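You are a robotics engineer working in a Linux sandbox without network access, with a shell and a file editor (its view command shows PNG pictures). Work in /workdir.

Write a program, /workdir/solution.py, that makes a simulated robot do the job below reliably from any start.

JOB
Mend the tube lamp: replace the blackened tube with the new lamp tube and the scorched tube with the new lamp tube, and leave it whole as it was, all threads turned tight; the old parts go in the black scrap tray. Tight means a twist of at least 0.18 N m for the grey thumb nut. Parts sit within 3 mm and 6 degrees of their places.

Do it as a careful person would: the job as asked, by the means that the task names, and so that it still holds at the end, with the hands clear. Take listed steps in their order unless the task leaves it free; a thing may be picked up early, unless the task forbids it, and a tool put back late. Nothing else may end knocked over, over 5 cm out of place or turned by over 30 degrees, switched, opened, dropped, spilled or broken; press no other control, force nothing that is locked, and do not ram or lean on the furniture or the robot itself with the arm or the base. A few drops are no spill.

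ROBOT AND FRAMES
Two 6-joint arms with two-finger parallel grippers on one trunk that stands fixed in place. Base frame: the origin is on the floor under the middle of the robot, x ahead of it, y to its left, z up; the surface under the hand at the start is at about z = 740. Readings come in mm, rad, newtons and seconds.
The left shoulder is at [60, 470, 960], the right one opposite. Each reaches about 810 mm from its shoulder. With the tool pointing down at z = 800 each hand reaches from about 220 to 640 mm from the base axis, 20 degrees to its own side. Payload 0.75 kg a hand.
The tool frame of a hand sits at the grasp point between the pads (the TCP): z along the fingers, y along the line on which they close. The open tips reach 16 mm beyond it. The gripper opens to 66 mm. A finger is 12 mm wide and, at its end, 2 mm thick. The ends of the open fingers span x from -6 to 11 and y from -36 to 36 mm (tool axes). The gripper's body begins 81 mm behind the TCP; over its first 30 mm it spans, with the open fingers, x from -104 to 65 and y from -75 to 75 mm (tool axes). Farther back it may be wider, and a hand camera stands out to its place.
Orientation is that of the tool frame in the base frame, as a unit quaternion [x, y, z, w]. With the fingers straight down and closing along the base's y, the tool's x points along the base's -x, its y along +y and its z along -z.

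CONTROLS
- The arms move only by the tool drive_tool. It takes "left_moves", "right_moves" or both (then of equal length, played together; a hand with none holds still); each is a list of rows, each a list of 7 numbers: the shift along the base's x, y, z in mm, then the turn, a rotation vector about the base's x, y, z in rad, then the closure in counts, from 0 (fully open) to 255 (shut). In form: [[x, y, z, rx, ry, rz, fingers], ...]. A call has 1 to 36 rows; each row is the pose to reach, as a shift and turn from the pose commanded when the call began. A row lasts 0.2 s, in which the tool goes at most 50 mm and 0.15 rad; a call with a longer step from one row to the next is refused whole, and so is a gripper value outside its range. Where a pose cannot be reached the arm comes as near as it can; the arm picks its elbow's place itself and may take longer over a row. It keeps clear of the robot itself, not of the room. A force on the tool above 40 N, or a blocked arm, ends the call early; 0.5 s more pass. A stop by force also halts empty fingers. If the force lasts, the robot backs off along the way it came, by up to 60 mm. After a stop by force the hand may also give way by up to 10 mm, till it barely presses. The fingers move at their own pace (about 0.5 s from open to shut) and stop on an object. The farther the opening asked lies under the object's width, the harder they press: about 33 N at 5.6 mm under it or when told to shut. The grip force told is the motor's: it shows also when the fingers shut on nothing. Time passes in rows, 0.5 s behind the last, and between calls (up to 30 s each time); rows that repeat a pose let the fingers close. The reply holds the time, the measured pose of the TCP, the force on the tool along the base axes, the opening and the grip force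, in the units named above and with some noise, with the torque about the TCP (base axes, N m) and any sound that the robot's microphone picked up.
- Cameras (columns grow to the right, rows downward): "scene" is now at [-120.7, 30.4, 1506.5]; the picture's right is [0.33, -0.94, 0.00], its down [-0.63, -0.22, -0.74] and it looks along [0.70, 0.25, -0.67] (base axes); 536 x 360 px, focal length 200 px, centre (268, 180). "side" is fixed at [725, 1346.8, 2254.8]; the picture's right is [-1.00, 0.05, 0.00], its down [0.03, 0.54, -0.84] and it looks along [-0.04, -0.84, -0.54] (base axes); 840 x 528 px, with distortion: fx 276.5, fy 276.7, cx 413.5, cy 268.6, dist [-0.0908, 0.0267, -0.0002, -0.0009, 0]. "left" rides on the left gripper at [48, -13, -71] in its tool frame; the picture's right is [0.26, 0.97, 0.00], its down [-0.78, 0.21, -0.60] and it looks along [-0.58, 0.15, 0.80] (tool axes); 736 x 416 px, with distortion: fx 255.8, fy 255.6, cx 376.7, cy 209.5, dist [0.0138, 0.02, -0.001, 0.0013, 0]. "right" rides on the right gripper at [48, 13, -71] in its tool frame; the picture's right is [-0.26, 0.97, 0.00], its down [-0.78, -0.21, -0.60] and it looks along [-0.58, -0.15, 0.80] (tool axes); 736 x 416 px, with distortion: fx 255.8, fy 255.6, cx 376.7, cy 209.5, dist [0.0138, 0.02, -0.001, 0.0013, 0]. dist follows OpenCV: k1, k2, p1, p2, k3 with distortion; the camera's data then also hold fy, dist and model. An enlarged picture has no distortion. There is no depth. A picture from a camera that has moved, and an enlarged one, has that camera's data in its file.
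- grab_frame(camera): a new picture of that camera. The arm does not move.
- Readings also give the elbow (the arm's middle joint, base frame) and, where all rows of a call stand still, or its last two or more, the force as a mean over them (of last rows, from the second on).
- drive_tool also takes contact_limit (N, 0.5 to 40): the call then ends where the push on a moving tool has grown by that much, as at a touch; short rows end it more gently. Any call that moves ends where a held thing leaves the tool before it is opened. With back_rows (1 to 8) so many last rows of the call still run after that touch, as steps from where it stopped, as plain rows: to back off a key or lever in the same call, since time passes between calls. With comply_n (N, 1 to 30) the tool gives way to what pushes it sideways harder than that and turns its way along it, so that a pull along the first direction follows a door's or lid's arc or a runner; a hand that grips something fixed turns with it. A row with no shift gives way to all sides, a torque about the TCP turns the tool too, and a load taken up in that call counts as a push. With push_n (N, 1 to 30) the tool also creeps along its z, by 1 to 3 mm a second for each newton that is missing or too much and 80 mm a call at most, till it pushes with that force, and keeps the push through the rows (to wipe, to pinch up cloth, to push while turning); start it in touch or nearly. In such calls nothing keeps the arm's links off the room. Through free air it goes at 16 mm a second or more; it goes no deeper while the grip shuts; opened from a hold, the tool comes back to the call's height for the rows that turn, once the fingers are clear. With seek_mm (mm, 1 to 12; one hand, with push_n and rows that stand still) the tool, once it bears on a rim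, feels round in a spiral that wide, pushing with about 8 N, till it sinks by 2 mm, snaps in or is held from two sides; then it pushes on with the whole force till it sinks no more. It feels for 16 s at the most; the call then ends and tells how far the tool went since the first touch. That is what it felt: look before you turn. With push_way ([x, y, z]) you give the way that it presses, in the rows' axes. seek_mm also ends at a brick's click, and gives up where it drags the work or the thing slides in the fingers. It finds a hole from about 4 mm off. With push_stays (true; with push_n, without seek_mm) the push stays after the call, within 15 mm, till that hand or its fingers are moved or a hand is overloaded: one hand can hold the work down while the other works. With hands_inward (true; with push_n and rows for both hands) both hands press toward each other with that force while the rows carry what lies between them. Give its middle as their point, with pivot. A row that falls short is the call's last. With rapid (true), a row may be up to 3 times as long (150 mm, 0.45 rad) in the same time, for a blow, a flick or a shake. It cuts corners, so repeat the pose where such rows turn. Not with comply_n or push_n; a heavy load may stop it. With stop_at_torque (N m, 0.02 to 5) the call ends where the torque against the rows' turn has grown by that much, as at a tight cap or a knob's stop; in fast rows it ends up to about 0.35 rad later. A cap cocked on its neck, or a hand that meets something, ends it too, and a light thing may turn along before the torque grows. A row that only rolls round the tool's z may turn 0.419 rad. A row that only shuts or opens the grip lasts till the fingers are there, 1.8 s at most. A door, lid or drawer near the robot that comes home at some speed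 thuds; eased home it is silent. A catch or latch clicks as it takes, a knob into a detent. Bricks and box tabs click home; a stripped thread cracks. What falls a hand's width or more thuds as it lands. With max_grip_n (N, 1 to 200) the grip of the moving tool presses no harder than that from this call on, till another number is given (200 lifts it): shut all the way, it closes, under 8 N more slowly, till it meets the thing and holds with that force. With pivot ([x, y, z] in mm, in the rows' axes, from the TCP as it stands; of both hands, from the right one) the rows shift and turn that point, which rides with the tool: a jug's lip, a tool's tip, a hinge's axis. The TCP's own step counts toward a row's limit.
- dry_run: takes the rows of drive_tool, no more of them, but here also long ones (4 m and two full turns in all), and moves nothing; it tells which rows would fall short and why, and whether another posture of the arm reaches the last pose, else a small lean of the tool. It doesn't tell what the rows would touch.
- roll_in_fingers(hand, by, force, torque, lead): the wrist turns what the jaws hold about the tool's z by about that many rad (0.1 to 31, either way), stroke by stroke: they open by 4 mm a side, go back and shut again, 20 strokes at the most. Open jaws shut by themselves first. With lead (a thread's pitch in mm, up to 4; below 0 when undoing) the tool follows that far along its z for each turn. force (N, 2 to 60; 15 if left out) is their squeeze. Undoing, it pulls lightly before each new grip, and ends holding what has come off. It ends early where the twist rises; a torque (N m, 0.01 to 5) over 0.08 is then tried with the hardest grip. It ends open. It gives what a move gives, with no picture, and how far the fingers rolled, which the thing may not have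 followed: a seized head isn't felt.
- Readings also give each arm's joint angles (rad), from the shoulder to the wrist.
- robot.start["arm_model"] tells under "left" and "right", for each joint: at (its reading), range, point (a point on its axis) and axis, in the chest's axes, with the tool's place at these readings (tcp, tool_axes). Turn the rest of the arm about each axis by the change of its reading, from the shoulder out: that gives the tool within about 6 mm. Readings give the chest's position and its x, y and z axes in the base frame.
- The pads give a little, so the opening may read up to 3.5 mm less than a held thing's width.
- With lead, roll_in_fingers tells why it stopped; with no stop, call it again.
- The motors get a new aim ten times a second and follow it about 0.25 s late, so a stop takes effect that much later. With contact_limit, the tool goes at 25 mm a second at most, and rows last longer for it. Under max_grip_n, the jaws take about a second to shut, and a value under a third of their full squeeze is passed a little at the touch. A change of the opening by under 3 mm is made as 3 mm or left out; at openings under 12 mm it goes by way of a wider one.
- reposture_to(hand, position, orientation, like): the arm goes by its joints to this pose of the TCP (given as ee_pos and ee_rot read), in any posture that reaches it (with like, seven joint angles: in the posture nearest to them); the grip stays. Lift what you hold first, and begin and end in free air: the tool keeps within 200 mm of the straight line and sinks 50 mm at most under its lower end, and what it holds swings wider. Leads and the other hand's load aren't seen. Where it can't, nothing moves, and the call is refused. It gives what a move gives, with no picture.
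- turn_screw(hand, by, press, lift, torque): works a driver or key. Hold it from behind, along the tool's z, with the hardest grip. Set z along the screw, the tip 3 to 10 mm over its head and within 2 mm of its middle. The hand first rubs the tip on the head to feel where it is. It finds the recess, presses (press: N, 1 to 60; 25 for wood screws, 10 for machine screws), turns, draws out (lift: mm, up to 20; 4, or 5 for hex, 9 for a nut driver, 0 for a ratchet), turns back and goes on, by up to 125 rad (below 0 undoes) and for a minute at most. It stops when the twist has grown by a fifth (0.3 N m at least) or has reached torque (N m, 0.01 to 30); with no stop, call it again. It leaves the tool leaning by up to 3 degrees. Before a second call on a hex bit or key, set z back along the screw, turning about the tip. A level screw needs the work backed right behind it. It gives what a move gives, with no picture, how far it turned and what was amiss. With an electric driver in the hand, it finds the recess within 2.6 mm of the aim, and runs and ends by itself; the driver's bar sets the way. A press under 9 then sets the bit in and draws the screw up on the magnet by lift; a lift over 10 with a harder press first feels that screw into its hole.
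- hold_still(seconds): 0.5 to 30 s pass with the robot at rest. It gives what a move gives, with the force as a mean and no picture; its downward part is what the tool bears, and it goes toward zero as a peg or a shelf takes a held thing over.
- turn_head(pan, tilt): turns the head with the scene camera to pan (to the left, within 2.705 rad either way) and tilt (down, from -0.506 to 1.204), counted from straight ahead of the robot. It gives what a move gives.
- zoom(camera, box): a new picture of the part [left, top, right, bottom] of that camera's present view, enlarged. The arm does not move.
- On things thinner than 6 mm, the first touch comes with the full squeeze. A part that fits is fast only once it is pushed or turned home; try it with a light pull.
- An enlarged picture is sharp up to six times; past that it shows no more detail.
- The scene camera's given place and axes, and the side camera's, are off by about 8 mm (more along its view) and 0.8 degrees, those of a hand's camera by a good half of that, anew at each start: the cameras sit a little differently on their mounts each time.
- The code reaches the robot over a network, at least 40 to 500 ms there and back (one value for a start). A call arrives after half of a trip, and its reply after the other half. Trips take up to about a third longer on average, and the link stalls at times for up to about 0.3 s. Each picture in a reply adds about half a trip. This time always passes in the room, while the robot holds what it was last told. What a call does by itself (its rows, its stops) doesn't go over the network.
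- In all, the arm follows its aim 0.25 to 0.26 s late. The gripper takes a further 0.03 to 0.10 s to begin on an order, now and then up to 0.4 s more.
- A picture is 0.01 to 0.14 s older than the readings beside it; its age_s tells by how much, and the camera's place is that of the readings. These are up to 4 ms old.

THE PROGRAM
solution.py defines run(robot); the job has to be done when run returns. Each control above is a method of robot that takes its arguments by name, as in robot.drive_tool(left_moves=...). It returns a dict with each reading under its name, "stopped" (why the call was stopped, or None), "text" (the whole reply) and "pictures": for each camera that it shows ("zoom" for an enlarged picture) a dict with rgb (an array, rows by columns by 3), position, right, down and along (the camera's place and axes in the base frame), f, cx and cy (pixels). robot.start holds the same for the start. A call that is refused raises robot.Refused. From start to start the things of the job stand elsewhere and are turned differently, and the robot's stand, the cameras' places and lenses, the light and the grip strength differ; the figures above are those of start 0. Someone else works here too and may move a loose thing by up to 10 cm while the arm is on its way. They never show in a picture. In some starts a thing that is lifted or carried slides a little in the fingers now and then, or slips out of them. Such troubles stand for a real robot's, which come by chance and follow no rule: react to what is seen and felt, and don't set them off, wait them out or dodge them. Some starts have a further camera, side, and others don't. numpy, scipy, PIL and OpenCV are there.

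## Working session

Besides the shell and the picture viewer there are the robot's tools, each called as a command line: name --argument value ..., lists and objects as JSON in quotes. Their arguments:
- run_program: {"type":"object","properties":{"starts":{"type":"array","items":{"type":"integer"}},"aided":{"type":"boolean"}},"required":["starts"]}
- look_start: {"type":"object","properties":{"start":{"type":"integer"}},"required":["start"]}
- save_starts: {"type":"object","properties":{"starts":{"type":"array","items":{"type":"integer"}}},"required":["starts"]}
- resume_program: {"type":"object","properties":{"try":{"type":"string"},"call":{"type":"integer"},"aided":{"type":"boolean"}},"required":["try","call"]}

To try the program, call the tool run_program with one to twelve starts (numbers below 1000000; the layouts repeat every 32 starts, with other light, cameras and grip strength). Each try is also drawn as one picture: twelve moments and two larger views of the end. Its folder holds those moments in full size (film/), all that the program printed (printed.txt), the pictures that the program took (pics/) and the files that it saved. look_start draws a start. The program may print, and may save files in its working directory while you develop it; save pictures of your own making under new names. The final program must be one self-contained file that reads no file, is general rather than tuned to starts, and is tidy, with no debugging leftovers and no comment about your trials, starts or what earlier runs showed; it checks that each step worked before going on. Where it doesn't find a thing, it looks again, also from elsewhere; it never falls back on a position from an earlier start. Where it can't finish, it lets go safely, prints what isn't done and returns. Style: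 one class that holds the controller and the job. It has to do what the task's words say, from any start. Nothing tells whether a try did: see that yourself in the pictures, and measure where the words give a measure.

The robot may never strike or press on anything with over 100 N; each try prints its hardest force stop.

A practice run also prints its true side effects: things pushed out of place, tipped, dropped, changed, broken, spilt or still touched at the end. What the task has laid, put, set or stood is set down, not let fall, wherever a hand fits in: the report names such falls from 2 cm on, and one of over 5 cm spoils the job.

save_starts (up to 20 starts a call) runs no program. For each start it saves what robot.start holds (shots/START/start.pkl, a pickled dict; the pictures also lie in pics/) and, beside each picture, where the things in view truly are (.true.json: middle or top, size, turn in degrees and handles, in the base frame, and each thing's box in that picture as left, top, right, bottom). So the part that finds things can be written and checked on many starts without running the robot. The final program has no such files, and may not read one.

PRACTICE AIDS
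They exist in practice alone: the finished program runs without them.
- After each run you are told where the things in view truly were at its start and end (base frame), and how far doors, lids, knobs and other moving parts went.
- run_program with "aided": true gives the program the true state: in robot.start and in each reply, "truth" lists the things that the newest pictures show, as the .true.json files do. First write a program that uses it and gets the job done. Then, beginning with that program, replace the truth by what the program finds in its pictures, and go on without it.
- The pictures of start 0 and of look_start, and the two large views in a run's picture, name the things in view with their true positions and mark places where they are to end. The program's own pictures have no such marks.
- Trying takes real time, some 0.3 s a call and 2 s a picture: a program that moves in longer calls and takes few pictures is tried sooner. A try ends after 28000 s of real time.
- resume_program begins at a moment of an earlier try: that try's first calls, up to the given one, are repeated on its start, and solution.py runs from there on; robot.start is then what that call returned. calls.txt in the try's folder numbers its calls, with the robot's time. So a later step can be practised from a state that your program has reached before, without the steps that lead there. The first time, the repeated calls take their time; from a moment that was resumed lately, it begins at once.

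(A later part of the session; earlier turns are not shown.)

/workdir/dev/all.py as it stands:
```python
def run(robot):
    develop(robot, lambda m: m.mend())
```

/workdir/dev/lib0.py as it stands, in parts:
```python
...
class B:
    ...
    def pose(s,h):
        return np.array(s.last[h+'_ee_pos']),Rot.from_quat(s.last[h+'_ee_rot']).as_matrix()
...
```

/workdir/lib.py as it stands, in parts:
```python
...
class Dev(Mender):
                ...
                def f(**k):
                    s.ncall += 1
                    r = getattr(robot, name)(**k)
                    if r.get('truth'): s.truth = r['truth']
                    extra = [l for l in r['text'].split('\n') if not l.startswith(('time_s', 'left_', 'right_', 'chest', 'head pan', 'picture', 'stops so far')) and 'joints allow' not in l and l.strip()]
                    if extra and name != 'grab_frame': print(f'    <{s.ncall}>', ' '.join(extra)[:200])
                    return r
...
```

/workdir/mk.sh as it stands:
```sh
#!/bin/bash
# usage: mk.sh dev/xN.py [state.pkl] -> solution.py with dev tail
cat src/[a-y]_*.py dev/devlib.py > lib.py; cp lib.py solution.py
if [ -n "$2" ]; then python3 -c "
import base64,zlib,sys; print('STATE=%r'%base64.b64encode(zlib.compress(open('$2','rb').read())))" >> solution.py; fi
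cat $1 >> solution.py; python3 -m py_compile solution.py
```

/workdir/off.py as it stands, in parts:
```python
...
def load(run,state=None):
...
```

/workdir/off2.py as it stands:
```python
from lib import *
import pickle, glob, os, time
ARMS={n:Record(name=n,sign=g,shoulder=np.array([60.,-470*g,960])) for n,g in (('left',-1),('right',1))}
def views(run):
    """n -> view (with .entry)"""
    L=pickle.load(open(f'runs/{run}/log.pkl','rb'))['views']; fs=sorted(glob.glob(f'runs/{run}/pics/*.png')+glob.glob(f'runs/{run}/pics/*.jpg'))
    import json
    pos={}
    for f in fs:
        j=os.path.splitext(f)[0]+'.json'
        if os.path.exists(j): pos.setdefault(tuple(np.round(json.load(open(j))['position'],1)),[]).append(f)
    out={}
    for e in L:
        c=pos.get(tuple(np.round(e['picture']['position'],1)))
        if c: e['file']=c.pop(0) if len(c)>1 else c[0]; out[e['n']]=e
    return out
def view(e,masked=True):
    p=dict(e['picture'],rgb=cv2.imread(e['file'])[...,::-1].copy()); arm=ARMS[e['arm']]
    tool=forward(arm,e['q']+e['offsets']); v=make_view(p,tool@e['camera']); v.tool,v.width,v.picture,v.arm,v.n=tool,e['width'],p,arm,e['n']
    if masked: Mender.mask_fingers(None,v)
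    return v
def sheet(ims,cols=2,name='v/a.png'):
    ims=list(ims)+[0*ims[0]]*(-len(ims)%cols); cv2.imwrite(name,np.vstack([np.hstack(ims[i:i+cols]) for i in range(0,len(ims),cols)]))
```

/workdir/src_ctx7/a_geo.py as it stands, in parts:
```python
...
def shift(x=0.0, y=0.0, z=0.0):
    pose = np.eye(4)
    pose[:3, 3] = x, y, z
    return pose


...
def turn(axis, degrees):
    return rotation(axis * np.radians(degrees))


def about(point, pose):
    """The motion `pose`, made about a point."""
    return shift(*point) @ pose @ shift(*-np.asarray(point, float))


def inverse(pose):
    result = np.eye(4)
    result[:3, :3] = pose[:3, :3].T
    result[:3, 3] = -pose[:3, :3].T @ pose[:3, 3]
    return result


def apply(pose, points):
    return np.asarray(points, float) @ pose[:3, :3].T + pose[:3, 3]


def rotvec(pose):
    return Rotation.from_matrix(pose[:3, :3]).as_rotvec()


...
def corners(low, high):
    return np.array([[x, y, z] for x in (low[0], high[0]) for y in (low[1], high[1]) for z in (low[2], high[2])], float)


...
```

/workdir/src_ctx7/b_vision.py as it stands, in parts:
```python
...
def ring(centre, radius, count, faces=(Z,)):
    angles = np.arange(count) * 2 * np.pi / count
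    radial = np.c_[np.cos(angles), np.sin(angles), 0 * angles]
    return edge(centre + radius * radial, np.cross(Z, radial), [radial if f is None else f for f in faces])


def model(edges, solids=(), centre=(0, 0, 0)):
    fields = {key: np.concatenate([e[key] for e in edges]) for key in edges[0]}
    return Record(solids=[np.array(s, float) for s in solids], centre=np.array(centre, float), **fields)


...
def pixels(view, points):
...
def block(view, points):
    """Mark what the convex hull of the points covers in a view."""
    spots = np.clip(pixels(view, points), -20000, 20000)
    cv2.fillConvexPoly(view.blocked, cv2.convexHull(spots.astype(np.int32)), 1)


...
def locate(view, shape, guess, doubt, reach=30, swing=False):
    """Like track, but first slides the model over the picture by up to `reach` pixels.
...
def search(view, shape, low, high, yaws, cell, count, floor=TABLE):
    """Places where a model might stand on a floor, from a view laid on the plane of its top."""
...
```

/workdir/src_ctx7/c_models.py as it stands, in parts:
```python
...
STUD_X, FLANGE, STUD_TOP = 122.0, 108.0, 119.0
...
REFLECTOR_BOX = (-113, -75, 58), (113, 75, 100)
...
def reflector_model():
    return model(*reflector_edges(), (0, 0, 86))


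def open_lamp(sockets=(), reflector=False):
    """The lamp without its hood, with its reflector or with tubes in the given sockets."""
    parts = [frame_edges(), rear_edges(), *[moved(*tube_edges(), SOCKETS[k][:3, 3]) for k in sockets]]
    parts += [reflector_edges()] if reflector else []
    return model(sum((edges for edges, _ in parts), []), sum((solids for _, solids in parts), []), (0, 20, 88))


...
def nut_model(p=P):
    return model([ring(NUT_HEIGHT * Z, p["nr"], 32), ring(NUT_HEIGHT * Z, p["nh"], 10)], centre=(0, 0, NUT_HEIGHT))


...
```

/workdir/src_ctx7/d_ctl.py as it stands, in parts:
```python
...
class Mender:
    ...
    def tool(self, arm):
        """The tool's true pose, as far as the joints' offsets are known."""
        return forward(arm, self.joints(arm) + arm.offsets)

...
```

View /workdir/v/a.png

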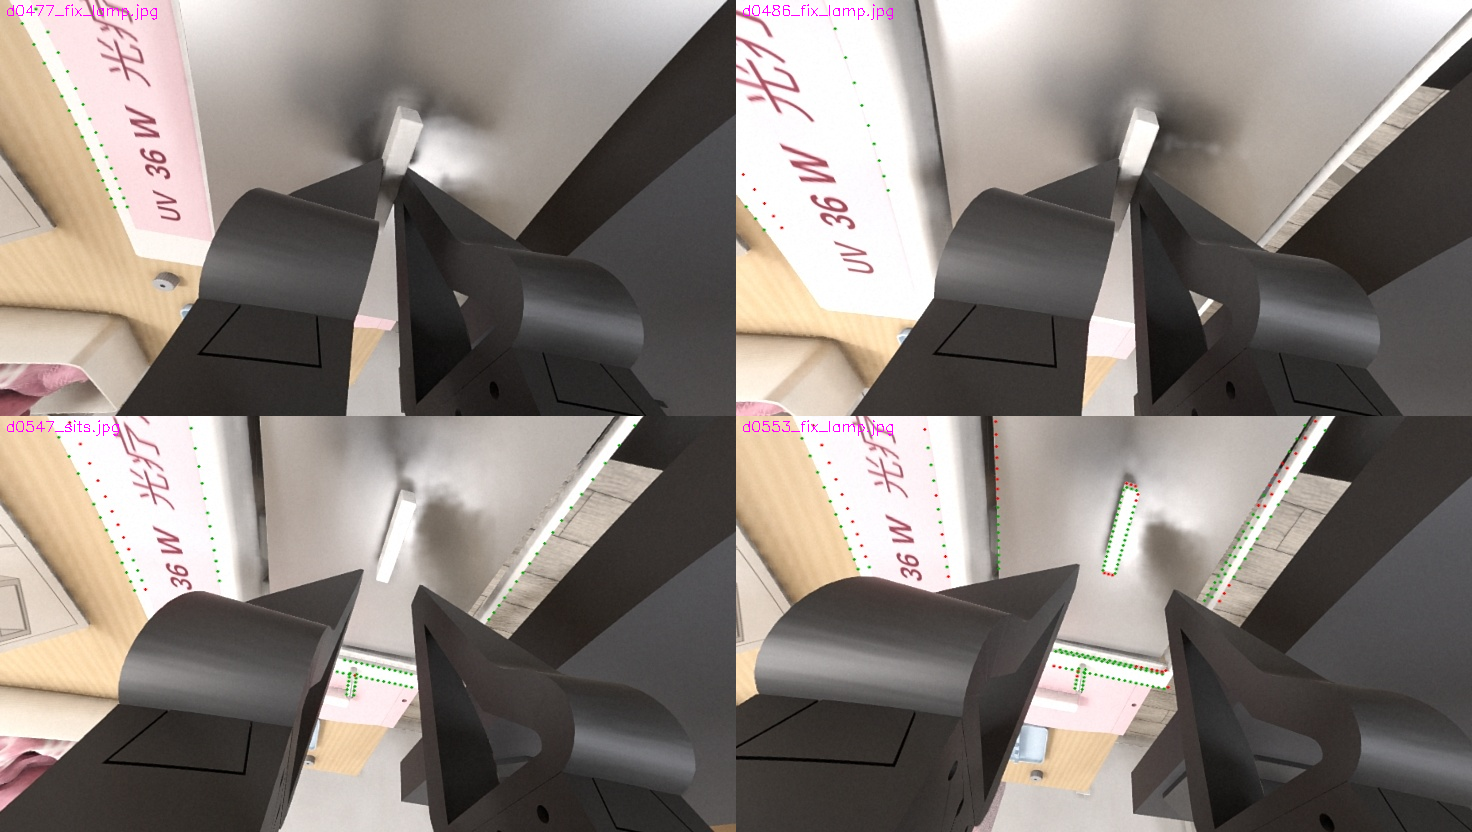

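```bash
cd /workdir; ls runs/037_start84 | grep -v "^d0" ; ls runs/037_start84/film; cat > t36.py <<'E'
from off2 import *
import sys
V=views('037_start84')
print([n for n in V if 200<n<240 or 455<n<480])
ims=[cv2.imread(V[n]['file']) for n in (462,465,229,217) if n in V]
sheet(ims,2)
E
./py t36.py
```

```text
calls.txt
film
film.png
log.pkl
out.txt
pics
printed.txt
solution.py
state_arrange_bench.pkl
state_black.pkl
state_change_tubes.pkl
state_close_up.pkl
state_hood.pkl
state_map_table.pkl
state_nuts.pkl
state_open_up.pkl
state_put_lamp_home.pkl
state_scorc.pkl
state_survey.pkl
00_0s.png
01_55s.png
02_111s.png
03_188s.png
04_270s.png
05_429s.png
06_608s.png
07_882s.png
08_1035s.png
09_1281s.png
10_1500s.png
11_1787s.png
[208, 210, 212, 217, 220, 230, 231, 235, 237, 462, 465, 467, 469, 474, 476, 477]
```

View /workdir/v/a.png

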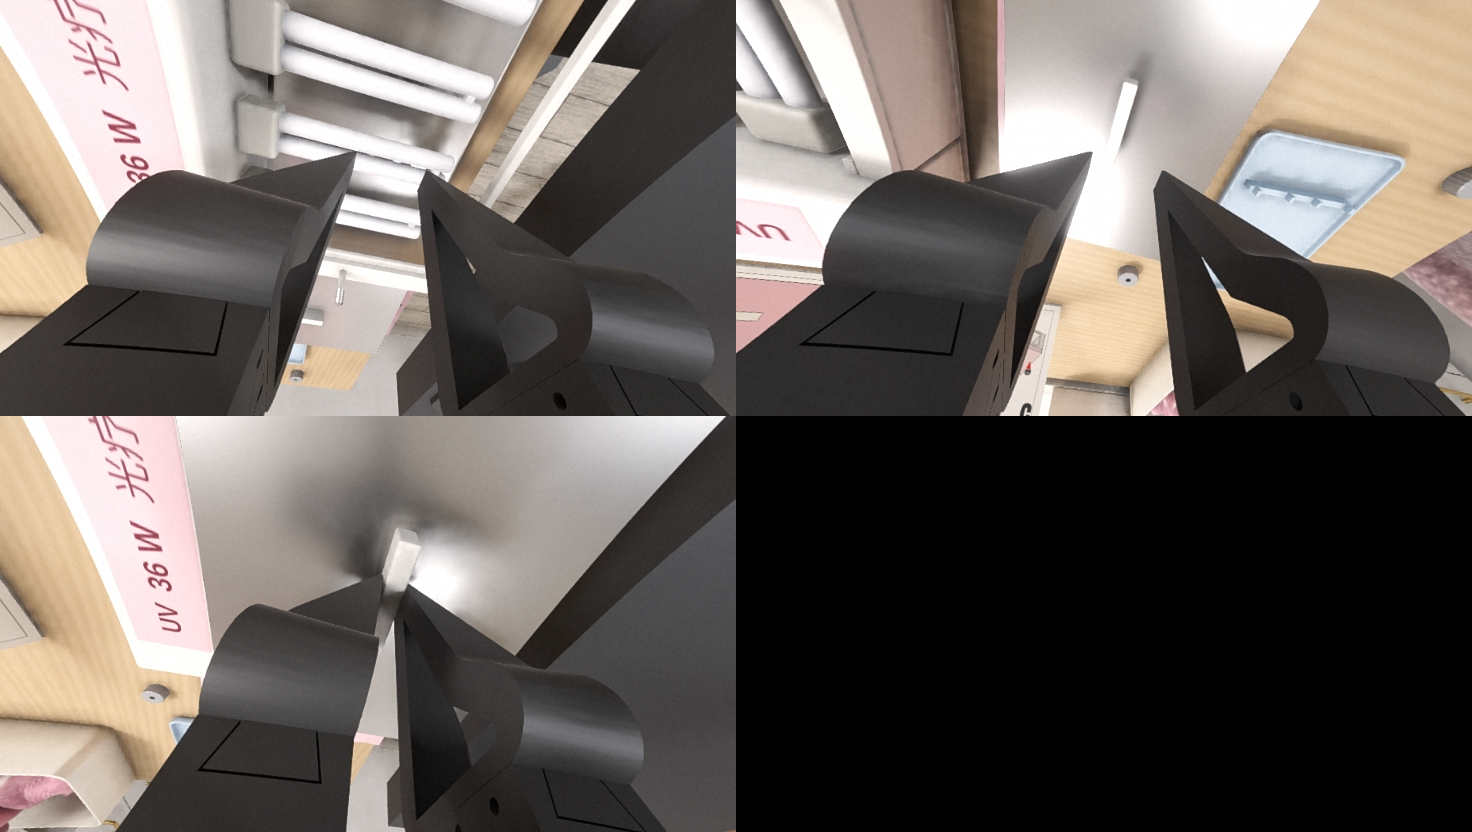

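```bash
cd /workdir; cat > t36.py <<'E'
from off2 import *
import sys
V=views('037_start87')
print([(n,V[n]['arm'][0],[i[0] for i in V[n]['items']]) for n in V if 200<n<330][:40])
E
./py t36.py; grep -n "reflector" runs/037_start87/out.txt | cut -c1-120 | head -30; python3 -c "
import cv2
print(cv2.imread('runs/037_start84/film/08_1035s.png').shape)"
```

```text
[(201, 'r', ['held hood']), (203, 'r', ['held hood']), (214, 'r', ['fix lamp']), (216, 'r', ['fix lamp']), (218, 'r', ['fix lamp']), (221, 'r', ['held reflector']), (223, 'r', ['held reflector']), (232, 'l', ['fix lamp']), (233, 'l', []), (237, 'r', ['fix lamp']), (239, 'r', ['fix lamp']), (248, 'l', ['fix lamp']), (250, 'l', ['fix lamp']), (252, 'l', ['fix lamp']), (257, 'l', ['held blackened tube']), (258, 'l', ['fix lamp']), (268, 'l', ['held blackened tube']), (270, 'r', ['offered']), (272, 'r', ['offered']), (279, 'r', ['held blackened tube']), (281, 'r', ['find scrap tray']), (283, 'r', ['find scrap tray']), (285, 'r', ['held blackened tube']), (294, 'r', ['find scrap tray']), (298, 'l', ['fix new tube']), (300, 'l', ['fix new tube']), (302, 'l', ['fix new tube']), (305, 'l', ['held new tube']), (309, 'r', ['fix lamp']), (311, 'r', ['fix lamp']), (319, 'l', ['fix lamp']), (321, 'l', ['held new tube']), (322, 'l', ['fix lamp']), (326, 'l', ['held new tube']), (327, 'l', ['fix lamp'])]
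85:[219] r grasped reflector t=476 p=[  2.2   0.6 106.2] F=[ 0.  -0.3  2.5] Tz=-0.06 w=7.1 f=33.2
87:  [221] r held reflector share 0.90 sup 75 sc 43 cov 0.37 sp 0.3 moved [-1.9  0.6 -2.1] [ 0.   0.  -0.1]
89:  [223] r held reflector share 0.88 sup 73 sc 50 cov 0.36 sp 0.4 moved [-1.5  0.3  0. ] [-0.1  0.   0.1]
235:  [473] r fix reflector share 0.94 sup 120 sc 83 cov 0.63 sp 0.4 moved [ 0.9  2.4 -4.7] [-5.2 -0.5  0.8]
236:  [475] r fix reflector share 0.95 sup 116 sc 80 cov 0.56 sp 0.3 moved [-0.1 -0.1 -0.2] [-0.1  0.   0. ]
237:  [477] r fix reflector share 0.90 sup 99 sc 69 cov 0.51 sp 0.4 moved [-0.9 -0.1 -0.5] [0.1 0.  0. ]
239:[480] r grasped reflector t=977 p=[  1.6  -0.5 108. ] F=[-2.6 -0.7  0.6] Tz=0.03 w=7.1 f=32.7
241:Trying again: the reflector slipped out of the fingers
243:  [499] r fix reflector share 0.39 sup 42 sc -6 cov 0.23 sp 1.8 moved [  3.    8.2 -33.7] [ 3.9 -0.6 -1.4]
244:  [501] r find reflector share 0.69 sup 100 sc 49 cov 0.60 sp 0.9 moved [ 95.7 153.9  41.5] [  7.5   0.1 -20.4]
245:  [503] r find reflector share 0.88 sup 89 sc 58 cov 0.57 sp 1.0 moved [ 114.  -166.9  -79. ] [ 4.5 -1.4 -0.3]
246:  [505] r fix reflector share 0.81 sup 100 sc 50 cov 0.53 sp 0.5 moved [-7.9 10.9 -6.3] [ 0.3  2.5 -1.3]
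247:  [507] r fix reflector share 0.69 sup 68 sc 32 cov 0.35 sp 0.4 moved [ -1.4 -11.5   5.3] [ 0.1 -2.9  2.5]
248:Trying again: the reflector has gone from its place
250:  [521] r fix reflector share 0.76 sup 87 sc 48 cov 0.48 sp 0.5 moved [ 6.3 -2.6 -2.7] [ 1.1  2.2 -1.8]
251:  [523] r fix reflector share 0.75 sup 84 sc 45 cov 0.42 sp 0.4 moved [ 1.8 -1.4  2.5] [-0.2 -0.6 -0.3]
252:  [525] r fix reflector share 0.66 sup 78 sc 36 cov 0.38 sp 0.3 moved [-0.3  2.  -6.9] [-7.1  0.4 -0. ]
254:Trying again: the fingers missed the reflector
260:    self.attempt(self.refit_plate, self.reflector, [(0, 5, 50), (0, 5, 12), (0, 0, 8)], open_lamp(reflector=True))
269:RuntimeError: the reflector is out of reach
270:Stopped because the reflector is out of reach. Not done: close the lamp; put the lamp back in its place.
(400, 640, 3)
```

View /workdir/runs/037_start84/film/08_1035s.png

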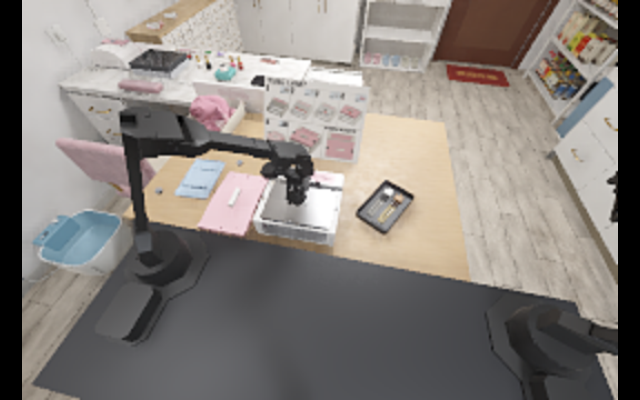

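```bash
cd /workdir; cat > t36.py <<'E'
from off2 import *
import sys
V=views('037_start87')
ims=[cv2.imread(V[n]['file']) for n in (499,501,237,232,214,309) if n in V]
sheet(ims,2)
E
./py t36.py
```

```text
(no output)
```

View /workdir/v/a.png

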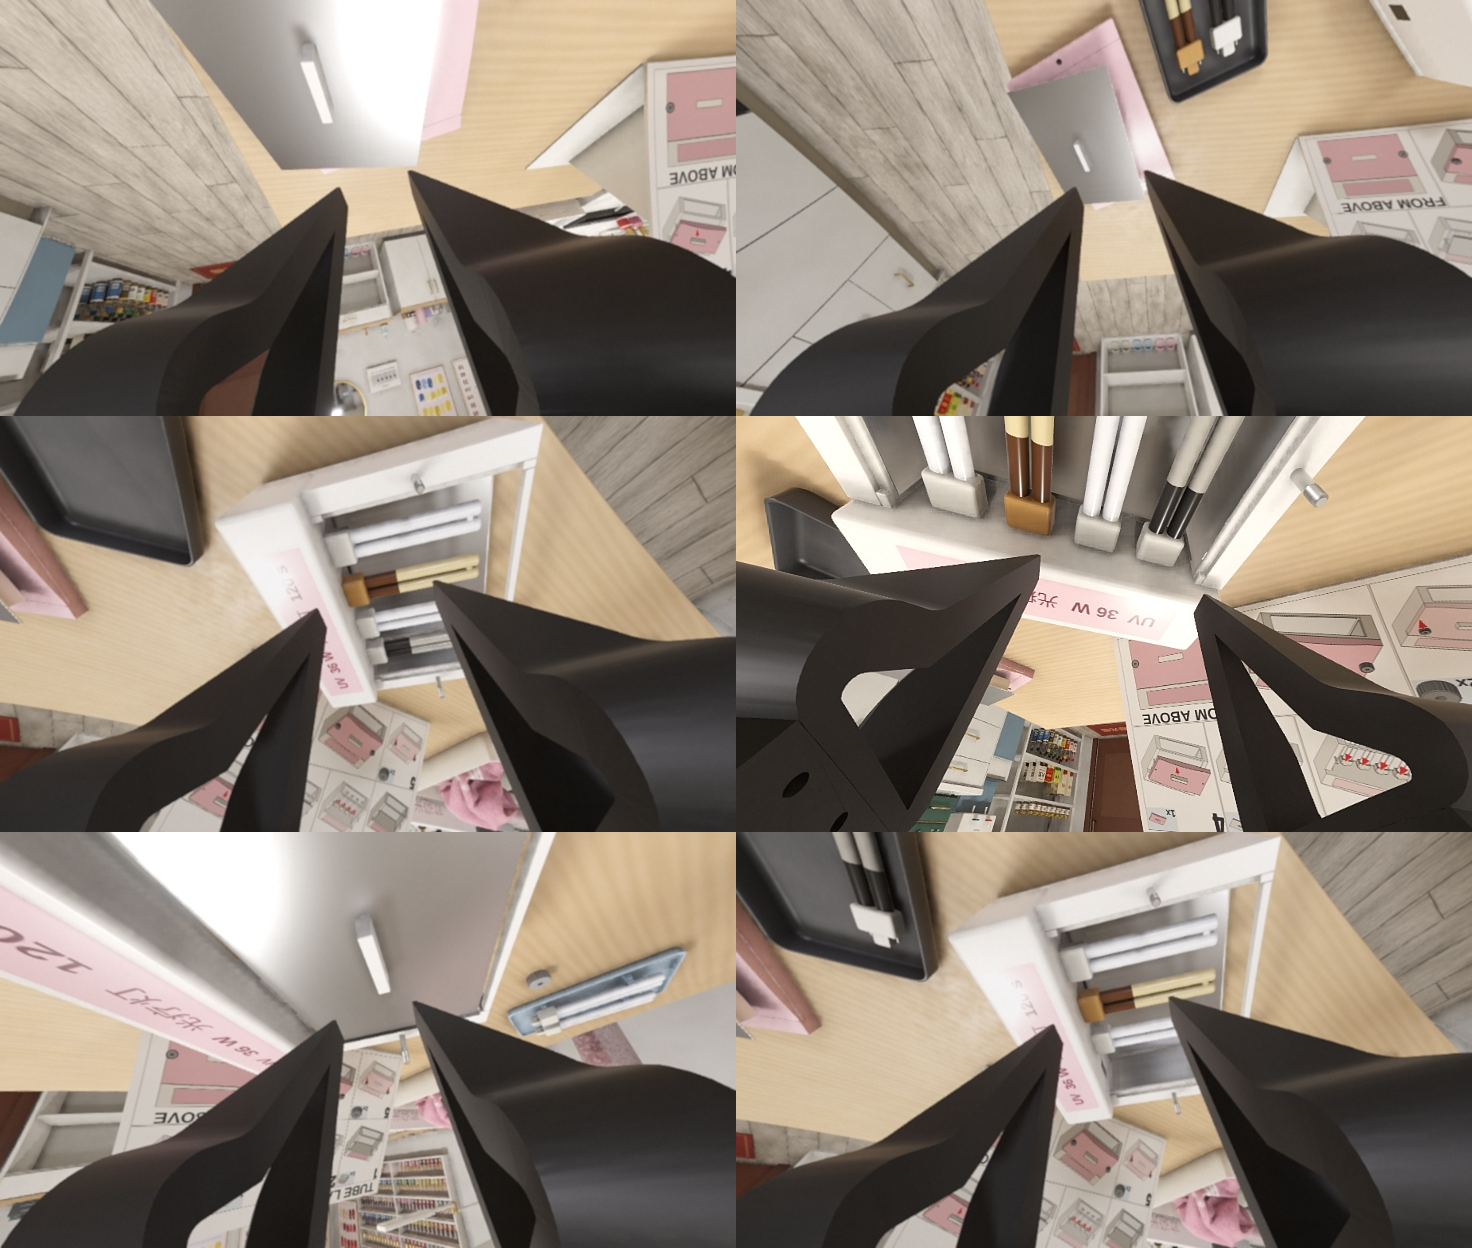

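```bash
cd /workdir; cat > t36.py <<'E'
from off2 import *
import sys
V=views('037_start87')
def crop(n,x0,y0,w=184,h=104,sc=4,pts=None):
    im=cv2.imread(V[n]['file']); v=view(V[n]); 
    im=cv2.resize(im[y0:y0+h,x0:x0+w],None,fx=sc,fy=sc,interpolation=cv2.INTER_CUBIC)
    L=[v.pose@p for t,p in V[n]['items'] if 'lamp' in t][0]
    for s in (-1,1):
      for p,c in (([s*113.6,75,87.7],(0,0,255)),([s*108,75,84],(0,255,0)),([s*113.6,-75,87.7],(0,0,255)),([s*108,-75,84],(0,255,0)),([s*113.6,84,87.7],(255,0,0)),([s*108,84,84],(255,0,255))):
        u=(pixels(v,apply(L,np.array([p],float)))[0]+.5-[x0,y0])*sc-.5
        if abs(u).max()<3000: cv2.circle(im,tuple(np.int32(u)),3,c,-1)
    return im
ims=[crop(232,60,20),crop(232,410,90),crop(237,270,40),crop(237,420,10),crop(214,390,120),crop(214,250,140)]
sheet(ims,2)
E
./py t36.py
```

```text
(no output)
```

View /workdir/v/a.png

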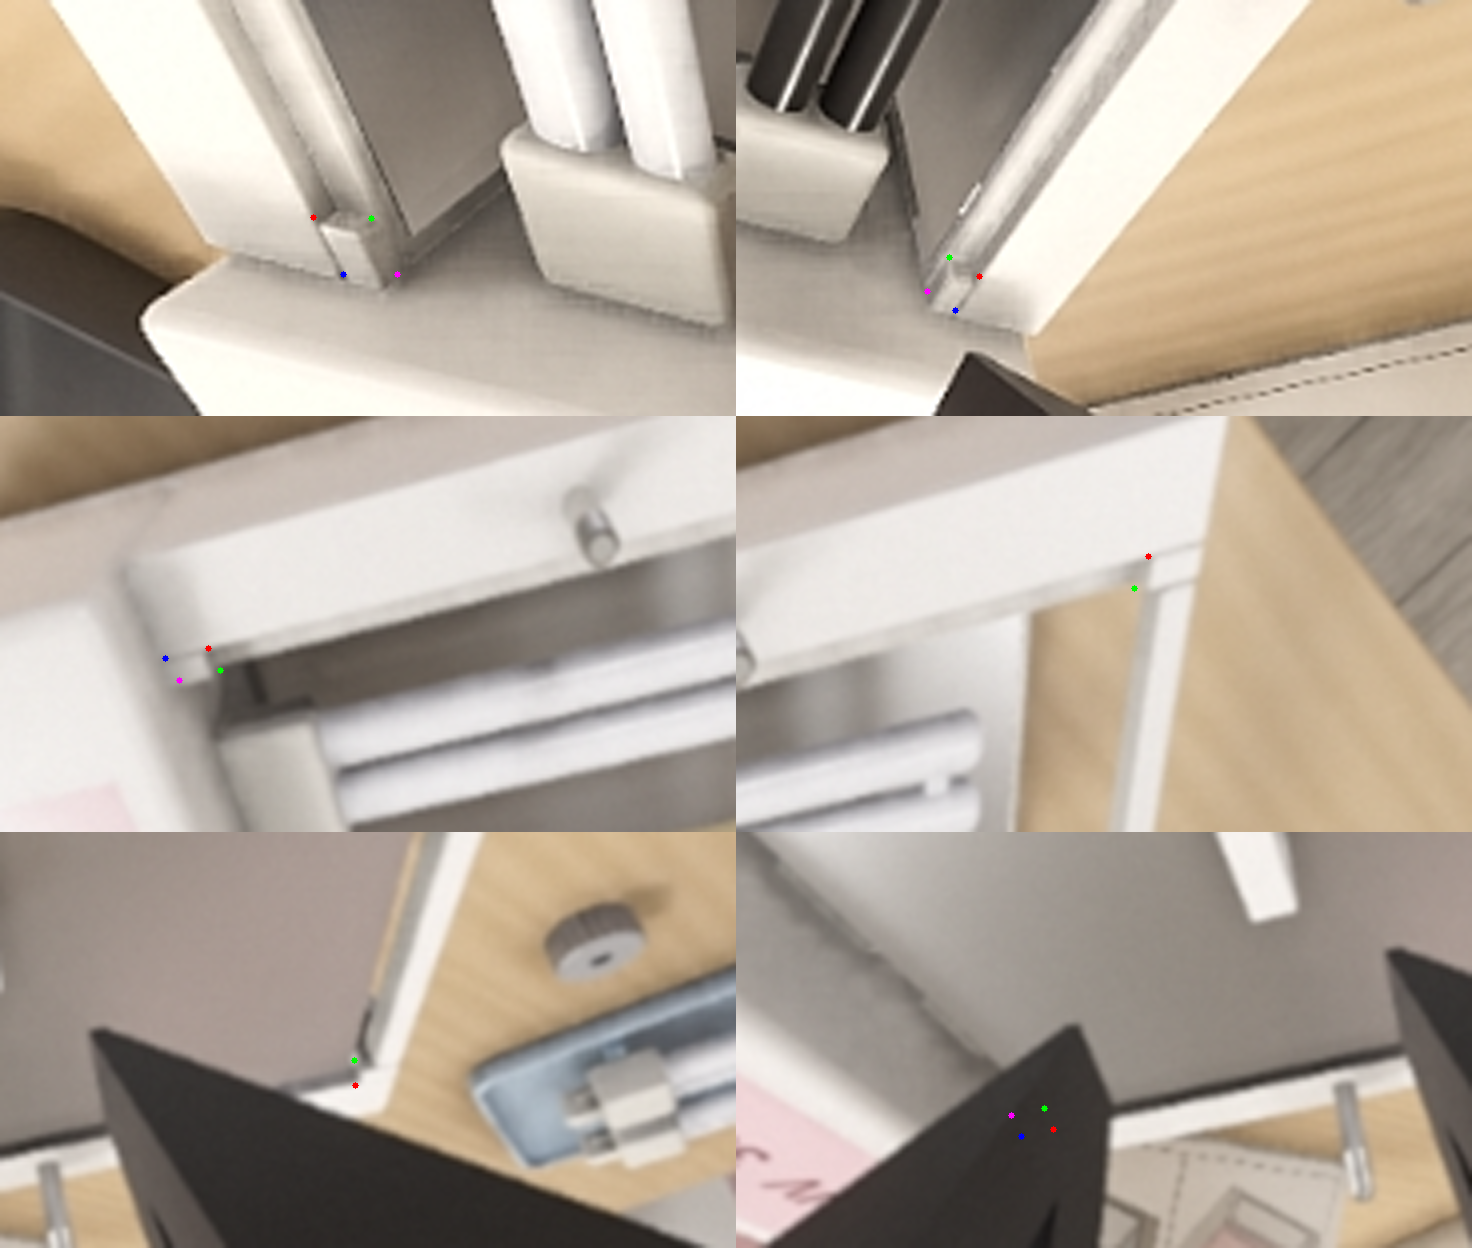

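```bash
cd /workdir; for r in 037_start70 037_start97 037_start84 $(ls runs | grep "^03[3-6]"); do echo == $r; grep -h "lead (0, -2\|lead (0, 0, 15\|held hood\|[lr] seat" runs/$r/out.txt | awk '/lead \(0, -2/{f=1} f' | cut -c1-130 | sed 's/t=[0-9]* p=\[[^]]*\]//' | head -14; done; cat runs/037_start70/printed.txt | tail -5; tail -3 runs/037_start70/calls.txt
```

```text
== 037_start70
[531] l lead (0, -2, 25) [-0.9 -1.  25.6]  F=[ 0.9  0.3 -6.5] Tz=-0.08 w=17.4 f=33.3
[534] l lead (0, -2, 16) [ 0.  -1.1 15.2]  F=[ 7.3 -9.  -3.8] Tz=-0.06 w=17.4 f=33.2
[537] l lead (0, 0, 15) [-0.7 -0.4 12.5]  F=[ 6.2 -6.2 -3.8] Tz=-0.01 w=17.4 f=33.0
[538] l seat [-0.6  0.1  0.2]  F=[-2.5  3.2 12. ] Tz=-0.06 w=17.4 f=33.0
== 037_start97
[524] r lead (0, -2, 25) [-2.8 -1.7 31.3]  F=[ 3.4  6.8 11.8] Tz=-0.05 w=17.5 f=32.9
[527] r lead (0, -2, 16) [-3.1 -1.7 31.2]  F=[-2.1 -3.8 15. ] Tz=0.03 w=17.5 f=33.1
[530] r lead (0, 0, 15) [-3.7 -0.7 31.1]  F=[-2.5 -4.  20.3] Tz=0.16 w=17.5 f=33.0
[531] r seat [-9.4  1.2 30.9]  F=[-4.8 -6.4 23.5] Tz=0.14 w=17.5 f=33.3
  [533] r held hood share 0.96 sup 54 sc 36 cov 0.25 sp 1.0 moved [1.1 0.1 0.7] [ 0.1 -1.2 -0.2]
[537] r lead (0, -2, 25) [-2.4 -1.  31. ]  F=[ 1.1 -0.4 13.9] Tz=0.09 w=17.5 f=33.1
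[540] r lead (0, -2, 16) [-2.8 -0.9 30.9]  F=[ 0.6  0.6 18.4] Tz=-0.05 w=17.5 f=32.7
[543] r lead (0, 0, 15) [-3.2 -0.8 30.8]  F=[ -9.2 -15.1  20.1] Tz=-0.02 w=17.5 f=32.7
[544] r seat [-10.4   2.   30.2]  F=[-5.2 -8.4 27.2] Tz=0.09 w=17.5 f=33.1
  [546] r held hood share 0.94 sup 53 sc 37 cov 0.22 sp 1.3 moved [-3.  -0.2  1.3] [ 0.1 -1.9 -0.2]
[550] r lead (0, -2, 25) [-1.9 -1.7 31.4]  F=[-5.6 -8.9 12.9] Tz=0.07 w=17.5 f=33.4
[553] r lead (0, -2, 16) [ 1.6 -2.5 11. ]  F=[ 5.   9.3 -5.7] Tz=0.19 w=17.5 f=32.9
[556] r lead (0, 0, 15) [ 0.1 -2.8 13. ]  F=[ 5.4 10.6 -4.1] Tz=0.13 w=17.5 f=33.1
[557] r seat [-0.3 -1.7 -0.5]  F=[-4.4 -5.9 15.4] Tz=0.09 w=17.5 f=32.7
== 037_start84
[571] l lead (0, -2, 25) [-2.6 -0.9 23.8]  F=[ 2.7  0.2 -4.3] Tz=-0.05 w=17.4 f=33.3
[574] l lead (0, -2, 16) [-2.6 -0.9 15.8]  F=[-2.4  4.8 -5.9] Tz=-0.08 w=17.4 f=33.0
[577] l lead (0, 0, 15) [-2.7 -0.6 12.5]  F=[ 3.2 -0.3 -7.2] Tz=-0.1 w=17.4 f=33.4
[578] l seat [-3.2 -0.9 -0.3]  F=[-3.2  6.7 12.3] Tz=-0.1 w=17.4 f=32.9
== 033_start6
[638] l lead (0, -2, 25) [-0.7 -1.5 25.5]  F=[-1.7  3.5 -5.9] Tz=0.13 w=17.3 f=32.8
[641] l lead (0, -2, 16) [-0.9 -1.9 13.8]  F=[ 1.5  0.6 -6.2] Tz=0.08 w=17.3 f=32.9
[644] l lead (0, 0, 15) [-0.6 -1.1 11.7]  F=[ 6.1 -5.9 -3.8] Tz=0.05 w=17.3 f=32.7
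[645] l seat [ 0.2 -1.5  1.7]  F=[-0.4  0.6 15.1] Tz=0.05 w=17.5 f=33.4
== 034_start66
== 034_start70
== 034_start73
[887] l lead (0, -2, 25) [-0.4 -1.  25.5]  F=[ 6.8 -7.6 -3.3] Tz=0.01 w=17.5 f=32.7
[890] l lead (0, -2, 16) [ 0.2 -1.8 17.1]  F=[ 1.3 -1.  -6.1] Tz=0.07 w=17.5 f=33.2
[893] l lead (0, 0, 15) [-0.2 -0.1 12.6]  F=[-7.6  7.2 -3.1] Tz=-0.02 w=17.5 f=32.8
[894] l seat [-0.2  0.2  0.5]  F=[-0.7  0.2 10. ] Tz=0.04 w=17.5 f=32.8
== 034_start82
== 034_start84
== 034_start87
== 034_start92
== 034_start93
== 035_start73
== 036_start73
869 1887.7 s drive_tool
870 1888.0 s grab_frame
871 1894.3 s drive_tool
```

```bash
cd /workdir; ./mk.sh dev/all.py; cat > t37.py <<'E'
from off2 import *
import sys,re
def sits(v,L,doubt=(4,4,3,1,1.5,1.5),tilts=(0,)):
    sh=reflector_model()
    part=max((locate(v,sh,L@about(sh.centre,turn(Y,t)),doubt,12) for t in tilts),key=lambda f:f.score)
    v2=Record(**{**vars(v),'blocked':v.blocked.copy()})
    block(v2,apply(part.pose,corners(*np.array(REFLECTOR_BOX)+[[-1,-1,25],[1,1,-14]])))
    frame=locate(v2,open_lamp(),L,(2,2,1,.3,.3,1),12)
    o=about(-90*Z,inverse(frame.pose)@part.pose)
    return o[:3,3],np.degrees(rotvec(o)),part,frame
for r in sorted(glob.glob('runs/037_*')):
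    r=r[5:]; t=open(f'runs/{r}/out.txt').read().split('\n')
    k=[i for i,l in enumerate(t) if 'grasped reflector' in l]
    if not k: continue
    ns=[int(re.search(r'\[(\d+)\]',l).group(1)) for l in t[k[0]-5:k[0]] if 'fix lamp' in l][:2]
    ns+=[int(re.search(r'\[(\d+)\]',l).group(1)) for l in t if ' sits share' in l][:1]
    V=views(r)
    for n in ns:
        v=view(V[n]); tag,p=V[n]['items'][0]; L=v.pose@p
        o,a,part,frame=sits(v,L,(4,4,3,2,3,1.5),(0,-4,4))
        print(r,n,V[n]['arm'][0],tag[:4],o,a,f'{part.share:.2f} {part.support:.0f} | {frame.share:.2f} {frame.support:.0f}',frame.spread[:3],part.spread[:3])
E
./py t37.py
```

```text
037_start120 238 r fix  [ 0.3  1.  -1.3] [ 0.2  0.4 -0.1] 1.00 89 | 0.97 85 [0.5 0.2 0.2] [0.2 0.1 0.3]
037_start120 240 r fix  [ 0.5  1.3 -1.1] [-0.   0.5 -0.4] 0.98 101 | 0.97 73 [0.7 0.2 0.1] [0.2 0.1 0.2]
037_start66 208 l fix  [ 0.3  0.2 -1.1] [0.1 0.6 0.4] 0.93 94 | 0.97 125 [0.9 0.2 0.2] [0.4 0.1 0.3]
037_start66 210 l fix  [ 1.7  0.4 -1.4] [-0.   0.4  0.1] 0.88 88 | 0.92 90 [1.  0.3 0.1] [0.3 0.1 0.2]
037_start70 214 l fix  [-0.4  0.7 -1.4] [ 0.  -0.6  0.1] 1.00 99 | 0.97 108 [0.6 0.2 0.2] [0.3 0.1 0.3]
037_start70 216 l fix  [-0.5  0.2 -1.3] [ 0.2 -0.6  0.1] 0.93 107 | 0.97 67 [0.8 0.2 0.1] [0.2 0.1 0.2]
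037_start70 510 l sits [-0.5 -0.3  1.8] [0.  0.9 0.5] 0.98 95 | 0.95 74 [0.8 0.2 0.2] [0.2 0.1 0.3]
037_start82 229 l fix  [-0.3  0.4 -0.4] [-0.6  1.6  0.2] 0.99 92 | 0.69 35 [2.  0.3 0.3] [0.2 0.1 0.3]
037_start82 231 l fix  [-0.5 -0.  -1.2] [ 0.3 -0.5 -0. ] 0.97 105 | 0.98 63 [0.9 0.3 0.2] [0.2 0.1 0.2]
037_start84 208 l fix  [-0.1  0.5  1. ] [-1.3  0.4  0.1] 0.98 97 | 0.93 67 [0.8 0.2 0.2] [0.3 0.1 0.3]
037_start84 210 l fix  [-0.4  0.3 -0.7] [-0.  -0.7 -0. ] 0.97 109 | 0.93 68 [0.8 0.2 0.1] [0.2 0.1 0.2]
037_start84 547 l sits [1.2 1.6 1.5] [ 0.2 -4.6 -0.1] 0.76 85 | 0.93 84 [0.7 0.2 0.2] [0.4 0.1 0.3]
037_start87 214 r fix  [ 0.2 -0.1  0.2] [-0.6  0.9  0. ] 0.92 101 | 0.99 127 [1.1 0.2 0.2] [0.4 0.1 0.2]
037_start87 216 r fix  [-0.4  0.4 -1.2] [-0.4 -0.1  0.1] 0.93 115 | 0.95 114 [0.9 0.3 0.1] [0.3 0.1 0.1]
037_start92 218 r fix  [-2.   0.9 -1.4] [0.5 0.9 0.1] 0.95 99 | 0.97 123 [1.1 0.2 0.2] [0.4 0.1 0.2]
037_start92 220 r fix  [-0.8  0.6 -0.9] [-0.3 -0.7 -0.6] 0.84 86 | 0.88 100 [1.  0.3 0.1] [0.3 0.1 0.1]
037_start92 526 r sits [-0.3 -0.2 -0.9] [-0.  -0.7 -0.4] 1.00 113 | 0.95 142 [0.6 0.3 0.2] [0.3 0.1 0.3]
037_start97 208 r fix  [-1.6  0.3 -1.2] [0.1 1.1 0.8] 0.90 95 | 0.98 118 [1.1 0.2 0.2] [0.4 0.1 0.2]
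037_start97 210 r fix  [-1.4  0.6 -1.3] [0.  1.  0.4] 0.94 114 | 0.89 85 [1.1 0.3 0.1] [0.3 0.1 0.2]
037_start97 502 r sits [-1.  -0.2 -1.5] [0.1 1.4 0.5] 0.92 102 | 0.97 114 [0.8 0.3 0.2] [0.3 0.1 0.3]
037_start99 208 r fix  [ 0.1 -0.3  0. ] [-0.3  1.   0.1] 0.95 95 | 0.97 94 [1.1 0.3 0.2] [0.4 0.1 0.3]
037_start99 210 r fix  [-0.1 -0.1 -0.3] [-0.4 -0.6 -0.8] 0.95 91 | 0.98 93 [1.  0.3 0.1] [0.2 0.1 0.2]
037_start99 515 r sits [1.2 0.9 2.7] [-0.3 -2.1  0. ] 0.95 88 | 0.99 113 [0.7 0.3 0.2] [0.3 0.1 0.3]
```

```bash
cd /workdir; cat t34.py; cat rep.py; python3 -c "
import json
for t in json.load(open('shots/0/pics/000_scene.true.json')) if 0 else []: print(t)
import glob
f=glob.glob('shots/0/**/*scene*.true.json',recursive=True)[0]; j=json.load(open(f)); j=j if isinstance(j,list) else j['things']
for t in j: print(t['name'],t.get('size'))" | head -20; for s in 70 92 97 84 99; do echo $s $(grep -h "on stud" runs/037_start$s/out.txt | sed 's/.*p=\[\([^]]*\)\].*/\1/' | awk '{printf "%s ", $3}') ; done; grep -h "over stud\|on stud\|started\|pulled: gap" runs/037_start84/out.txt | sed -n '/over stud/,$p' | cut -c1-120 | head -24
```

```text
from off2 import *
V=views('037_start93'); es=[e for n,e in sorted(V.items()) if e['arm']=='left' and e['lamp'] is None]; vs=[view(e,False) for e in es]
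shape=finger_model(vs[0].width)
for v,e in zip(vs,es): v.pose=e['camera']
starts=[locate(v,shape,np.eye(4),(4,4,4,.6,.6,.6),25).pose for v in vs[:3]]
old=max([track(vs,shape,s,(4,4,4,.5,.5,.5),(6,4,3)) for s in starts],key=lambda f:f.score)
new=track(vs,shape,np.eye(4),(5,5,5,.5,.5,.5),(8,5,3),old.pose@shift(0,2,0))
ims=[draw(vs[4],[(shape,f.pose)],2)[240:760,360:1160] for f in (old,new)]; sheet(ims,2)
for n in (67,102,162):
    w=view(V[n],False); w.pose=es[0]['camera']
    print(n,w.width,[round(track([w],finger_model(w.width),f.pose,(.2,.2,.2,.05,.05,.05),(3,)).score) for f in (old,new)])
print(old.share,new.share,np.degrees(rotvec(old.pose)),np.degrees(rotvec(new.pose)))
def rep(f,a,b,n=1):
    s=open(f).read(); assert s.count(a)>=1,('missing',a[:60]); assert n==0 or s.count(a)==n,('count',s.count(a),a[:60]); open(f,'w').write(s.replace(a,b))
def meth(f,name,new):
    """replace def name (method or function) by new text"""
    import re
    s=open(f).read(); m=re.search(r'^( *)def '+name+r'\(',s,re.M); assert m,name
    ind=len(m.group(1)); e=re.search(r'\n+(?= {0,%d}\S)|\Z'%ind,s[m.end():]); 
    open(f,'w').write(s[:m.start()]+new.strip('\n')+s[m.end()+e.start():]+('' if e.group(0) else '\n'))
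tube lamp [264.0, 235.0, 119.0]
lamp hood [264.0, 168.0, 46.0]
lamp tube [32.0, 20.0, 153.0]
lamp tube [32.0, 20.0, 153.0]
grey thumb nut [26.0, 26.0, 14.0]
grey thumb nut [26.0, 26.0, 14.0]
black scrap tray [124.0, 204.0]
black scrap tray [130.0, 210.0, 30.0]
blue tube tray [130.0, 200.0, 24.0]
tube lamp leaflet [420.0, 193.0, 265.0]
70 -10. -10. -9.9 -10. -10.1 -9.9 -5. -11.9 -11.6 -11.7 -11.8 -11.7 -11.7 -11.6 -12. -12. -7.1
92 -4.1 -12.1 -12. -11.9 -11.7 -11.8 -11.7 -11.8 -11.2 -11.5 -11.4 -11.2 -11.4 -11.3 -11.3 -11.3 -11.2 -7.4
97 -12.4 -11.9 -12. -11.9 -11.5 -11.5 -11.3 -12.2 -12.3 -12.1 -12. -12.1 -11.9 -11.9 -12. -11.9 -6.8 -12.3 -12. -12. -11.8 -12.1 -11.9 -11.9 -11.6 -11.8 -11.8 -11.7 -11.7 -11.7 -11.4 -11.8 -6.5
84 -5.2 -5.5 -5.9 -5.6 -7.8
99 -9.3 -14.1 -13.9 -14.1 -9.1 -13.7 -13.2 -12.9 -12.7 -12.9 -12.9 -13. -13. -13.1 -12.8 -12.9 -12.7 -12.8 -12.1 -12.2 -11.9 -12.1 -12.1 -11.9 -11.8
[603] l over stud t=1185 p=[  0.9  -0.6 -15. ] F=[-4.5  3.2  0. ] Tz=0.01 w=24.8 f=21.8
[604] l on stud t=1187 p=[-0.1  0.8 -5.2] F=[1.5 0.1 3.3] Tz=0.0 w=24.8 f=22.4
[605] l started t=1191 p=[ 0.3 -0.1 -4.1] F=[ 5.2 -4.1 -1.1] Tz=-0.04 w=24.8 f=22.4
[607] l pulled: gap 11.6 short -1.5 share 0.92 48 1.2 t=1193 p=[-3.9  1.2 34.3] F=[-0.3 -0.4 -5. ] Tz=-0.06 w=24.8 f=21.
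[615] l over stud t=1210 p=[ -0.4  -0.7 -14.3] F=[ 2.7 -0.3  2.4] Tz=0.08 w=24.8 f=22.1
[616] l on stud t=1212 p=[-0.9 -0.3 -5.5] F=[-0.3  0.7  4. ] Tz=0.03 w=24.8 f=22.3
[617] l started t=1216 p=[ 0.7  1.3 -4.8] F=[ 3.8 -4.5 -0.6] Tz=0.04 w=24.8 f=21.9
[619] l pulled: gap 13.2 short -2.3 share 0.85 44 1.2 t=1218 p=[-4.1  0.7 34.9] F=[ 0.5  0.9 -4.3] Tz=-0.01 w=24.8 f=22.
[627] l over stud t=1234 p=[  0.3  -1.1 -16.2] F=[ 5.5 -4.1 -2.5] Tz=0.02 w=24.5 f=21.9
[628] l on stud t=1236 p=[ 0.   0.3 -5.9] F=[ 1.2 -0.6  4.2] Tz=0.02 w=24.5 f=21.5
[629] l started t=1241 p=[ 0.8  0.  -4.3] F=[ 4.3 -4.2 -2.3] Tz=0.05 w=24.5 f=21.5
[631] l pulled: gap 10.7 short -0.8 share 0.89 47 1.2 t=1242 p=[-2.9  0.1 33.3] F=[-0.7  0.4 -5.1] Tz=-0.05 w=24.5 f=21.
[648] l over stud t=1275 p=[ -0.6   0.  -13.9] F=[ 2.3 -0.6  1.6] Tz=-0.01 w=24.5 f=21.1
[649] l on stud t=1277 p=[ 0.1 -0.4 -5.6] F=[ 0.2 -0.3  2.3] Tz=0.01 w=24.5 f=21.3
[650] l started t=1281 p=[ 0.3  0.7 -2.2] F=[ 6.1 -5.5 -6.3] Tz=0.0 w=24.4 f=21.4
[652] l pulled: gap -1.1 short 5.7 share 0.90 43 1.0 t=1282 p=[-5.6  0.1 26.7] F=[  2.8  -3.2 -16.4] Tz=0.04 w=24.5 f=21
[794] l over stud t=1533 p=[  0.2  -0.3 -14.3] F=[ 5.9 -9.4 -1.7] Tz=0.03 w=24.3 f=21.8
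[795] l on stud t=1535 p=[ 2.   0.7 -7.8] F=[ 1.9 -2.2  8.3] Tz=0.0 w=24.3 f=22.1
[796] l started t=1539 p=[ 1.5  0.3 -6.4] F=[ 5.7 -8.6  1.1] Tz=0.07 w=24.3 f=22.1
[798] l pulled: gap -0.6 short 5.8 share 0.92 65 0.4 t=1540 p=[-4.3 -2.1 29.1] F=[ -1.   -0.2 -11.4] Tz=-0.03 w=24.3 f=2
```

```bash
cd /workdir; cat > t38.py <<'E'
from off2 import *
import sys,re
# nut radius from pictures of the mounted nut, depth given by the lamp fit
res=[]
for r in sorted(glob.glob('runs/037_*')):
    r=r[5:]; t=open(f'runs/{r}/out.txt').read().split('\n')
    k=[i for i,l in enumerate(t) if 'undone 0.9' in l]
    V=views(r)
    for i in k:
        ns=[int(re.search(r'\[(\d+)\]',l).group(1)) for l in t[i-5:i] if 'fix lamp' in l][-3:-1]
        for n in ns:
            v=view(V[n]); tag,p=V[n]['items'][0]; L=v.pose@p
            side=np.sign(apply(inverse(L),v.tool[:3,3])[0]); g=L@shift(side*STUD_X,0,FLANGE)
            row=[]
            for nr in (11.8,12.2,12.6):
                f=locate(v,model([ring(14*Z,nr,32)],centre=(0,0,14)),g,(3,3,3,.3,.3,.1),8)
                row+=[(inverse(g)@f.pose)[2,3],f.share]
            f=locate(v,nut_model(),g,(3,3,3,.3,.3,.1),8); d=inverse(g)@f.pose
            res.append(row+[d[2,3],np.hypot(*d[:2,3])])
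res=np.array(res); np.set_printoptions(precision=2); print(len(res),np.median(res,0),res.std(0))
E
./py t38.py
```

```text
40 [ 2.67  0.94  0.43  0.94 -1.78  0.94 -2.03  1.63] [0.9  0.06 1.46 0.05 1.83 0.03 1.81 0.39]
```

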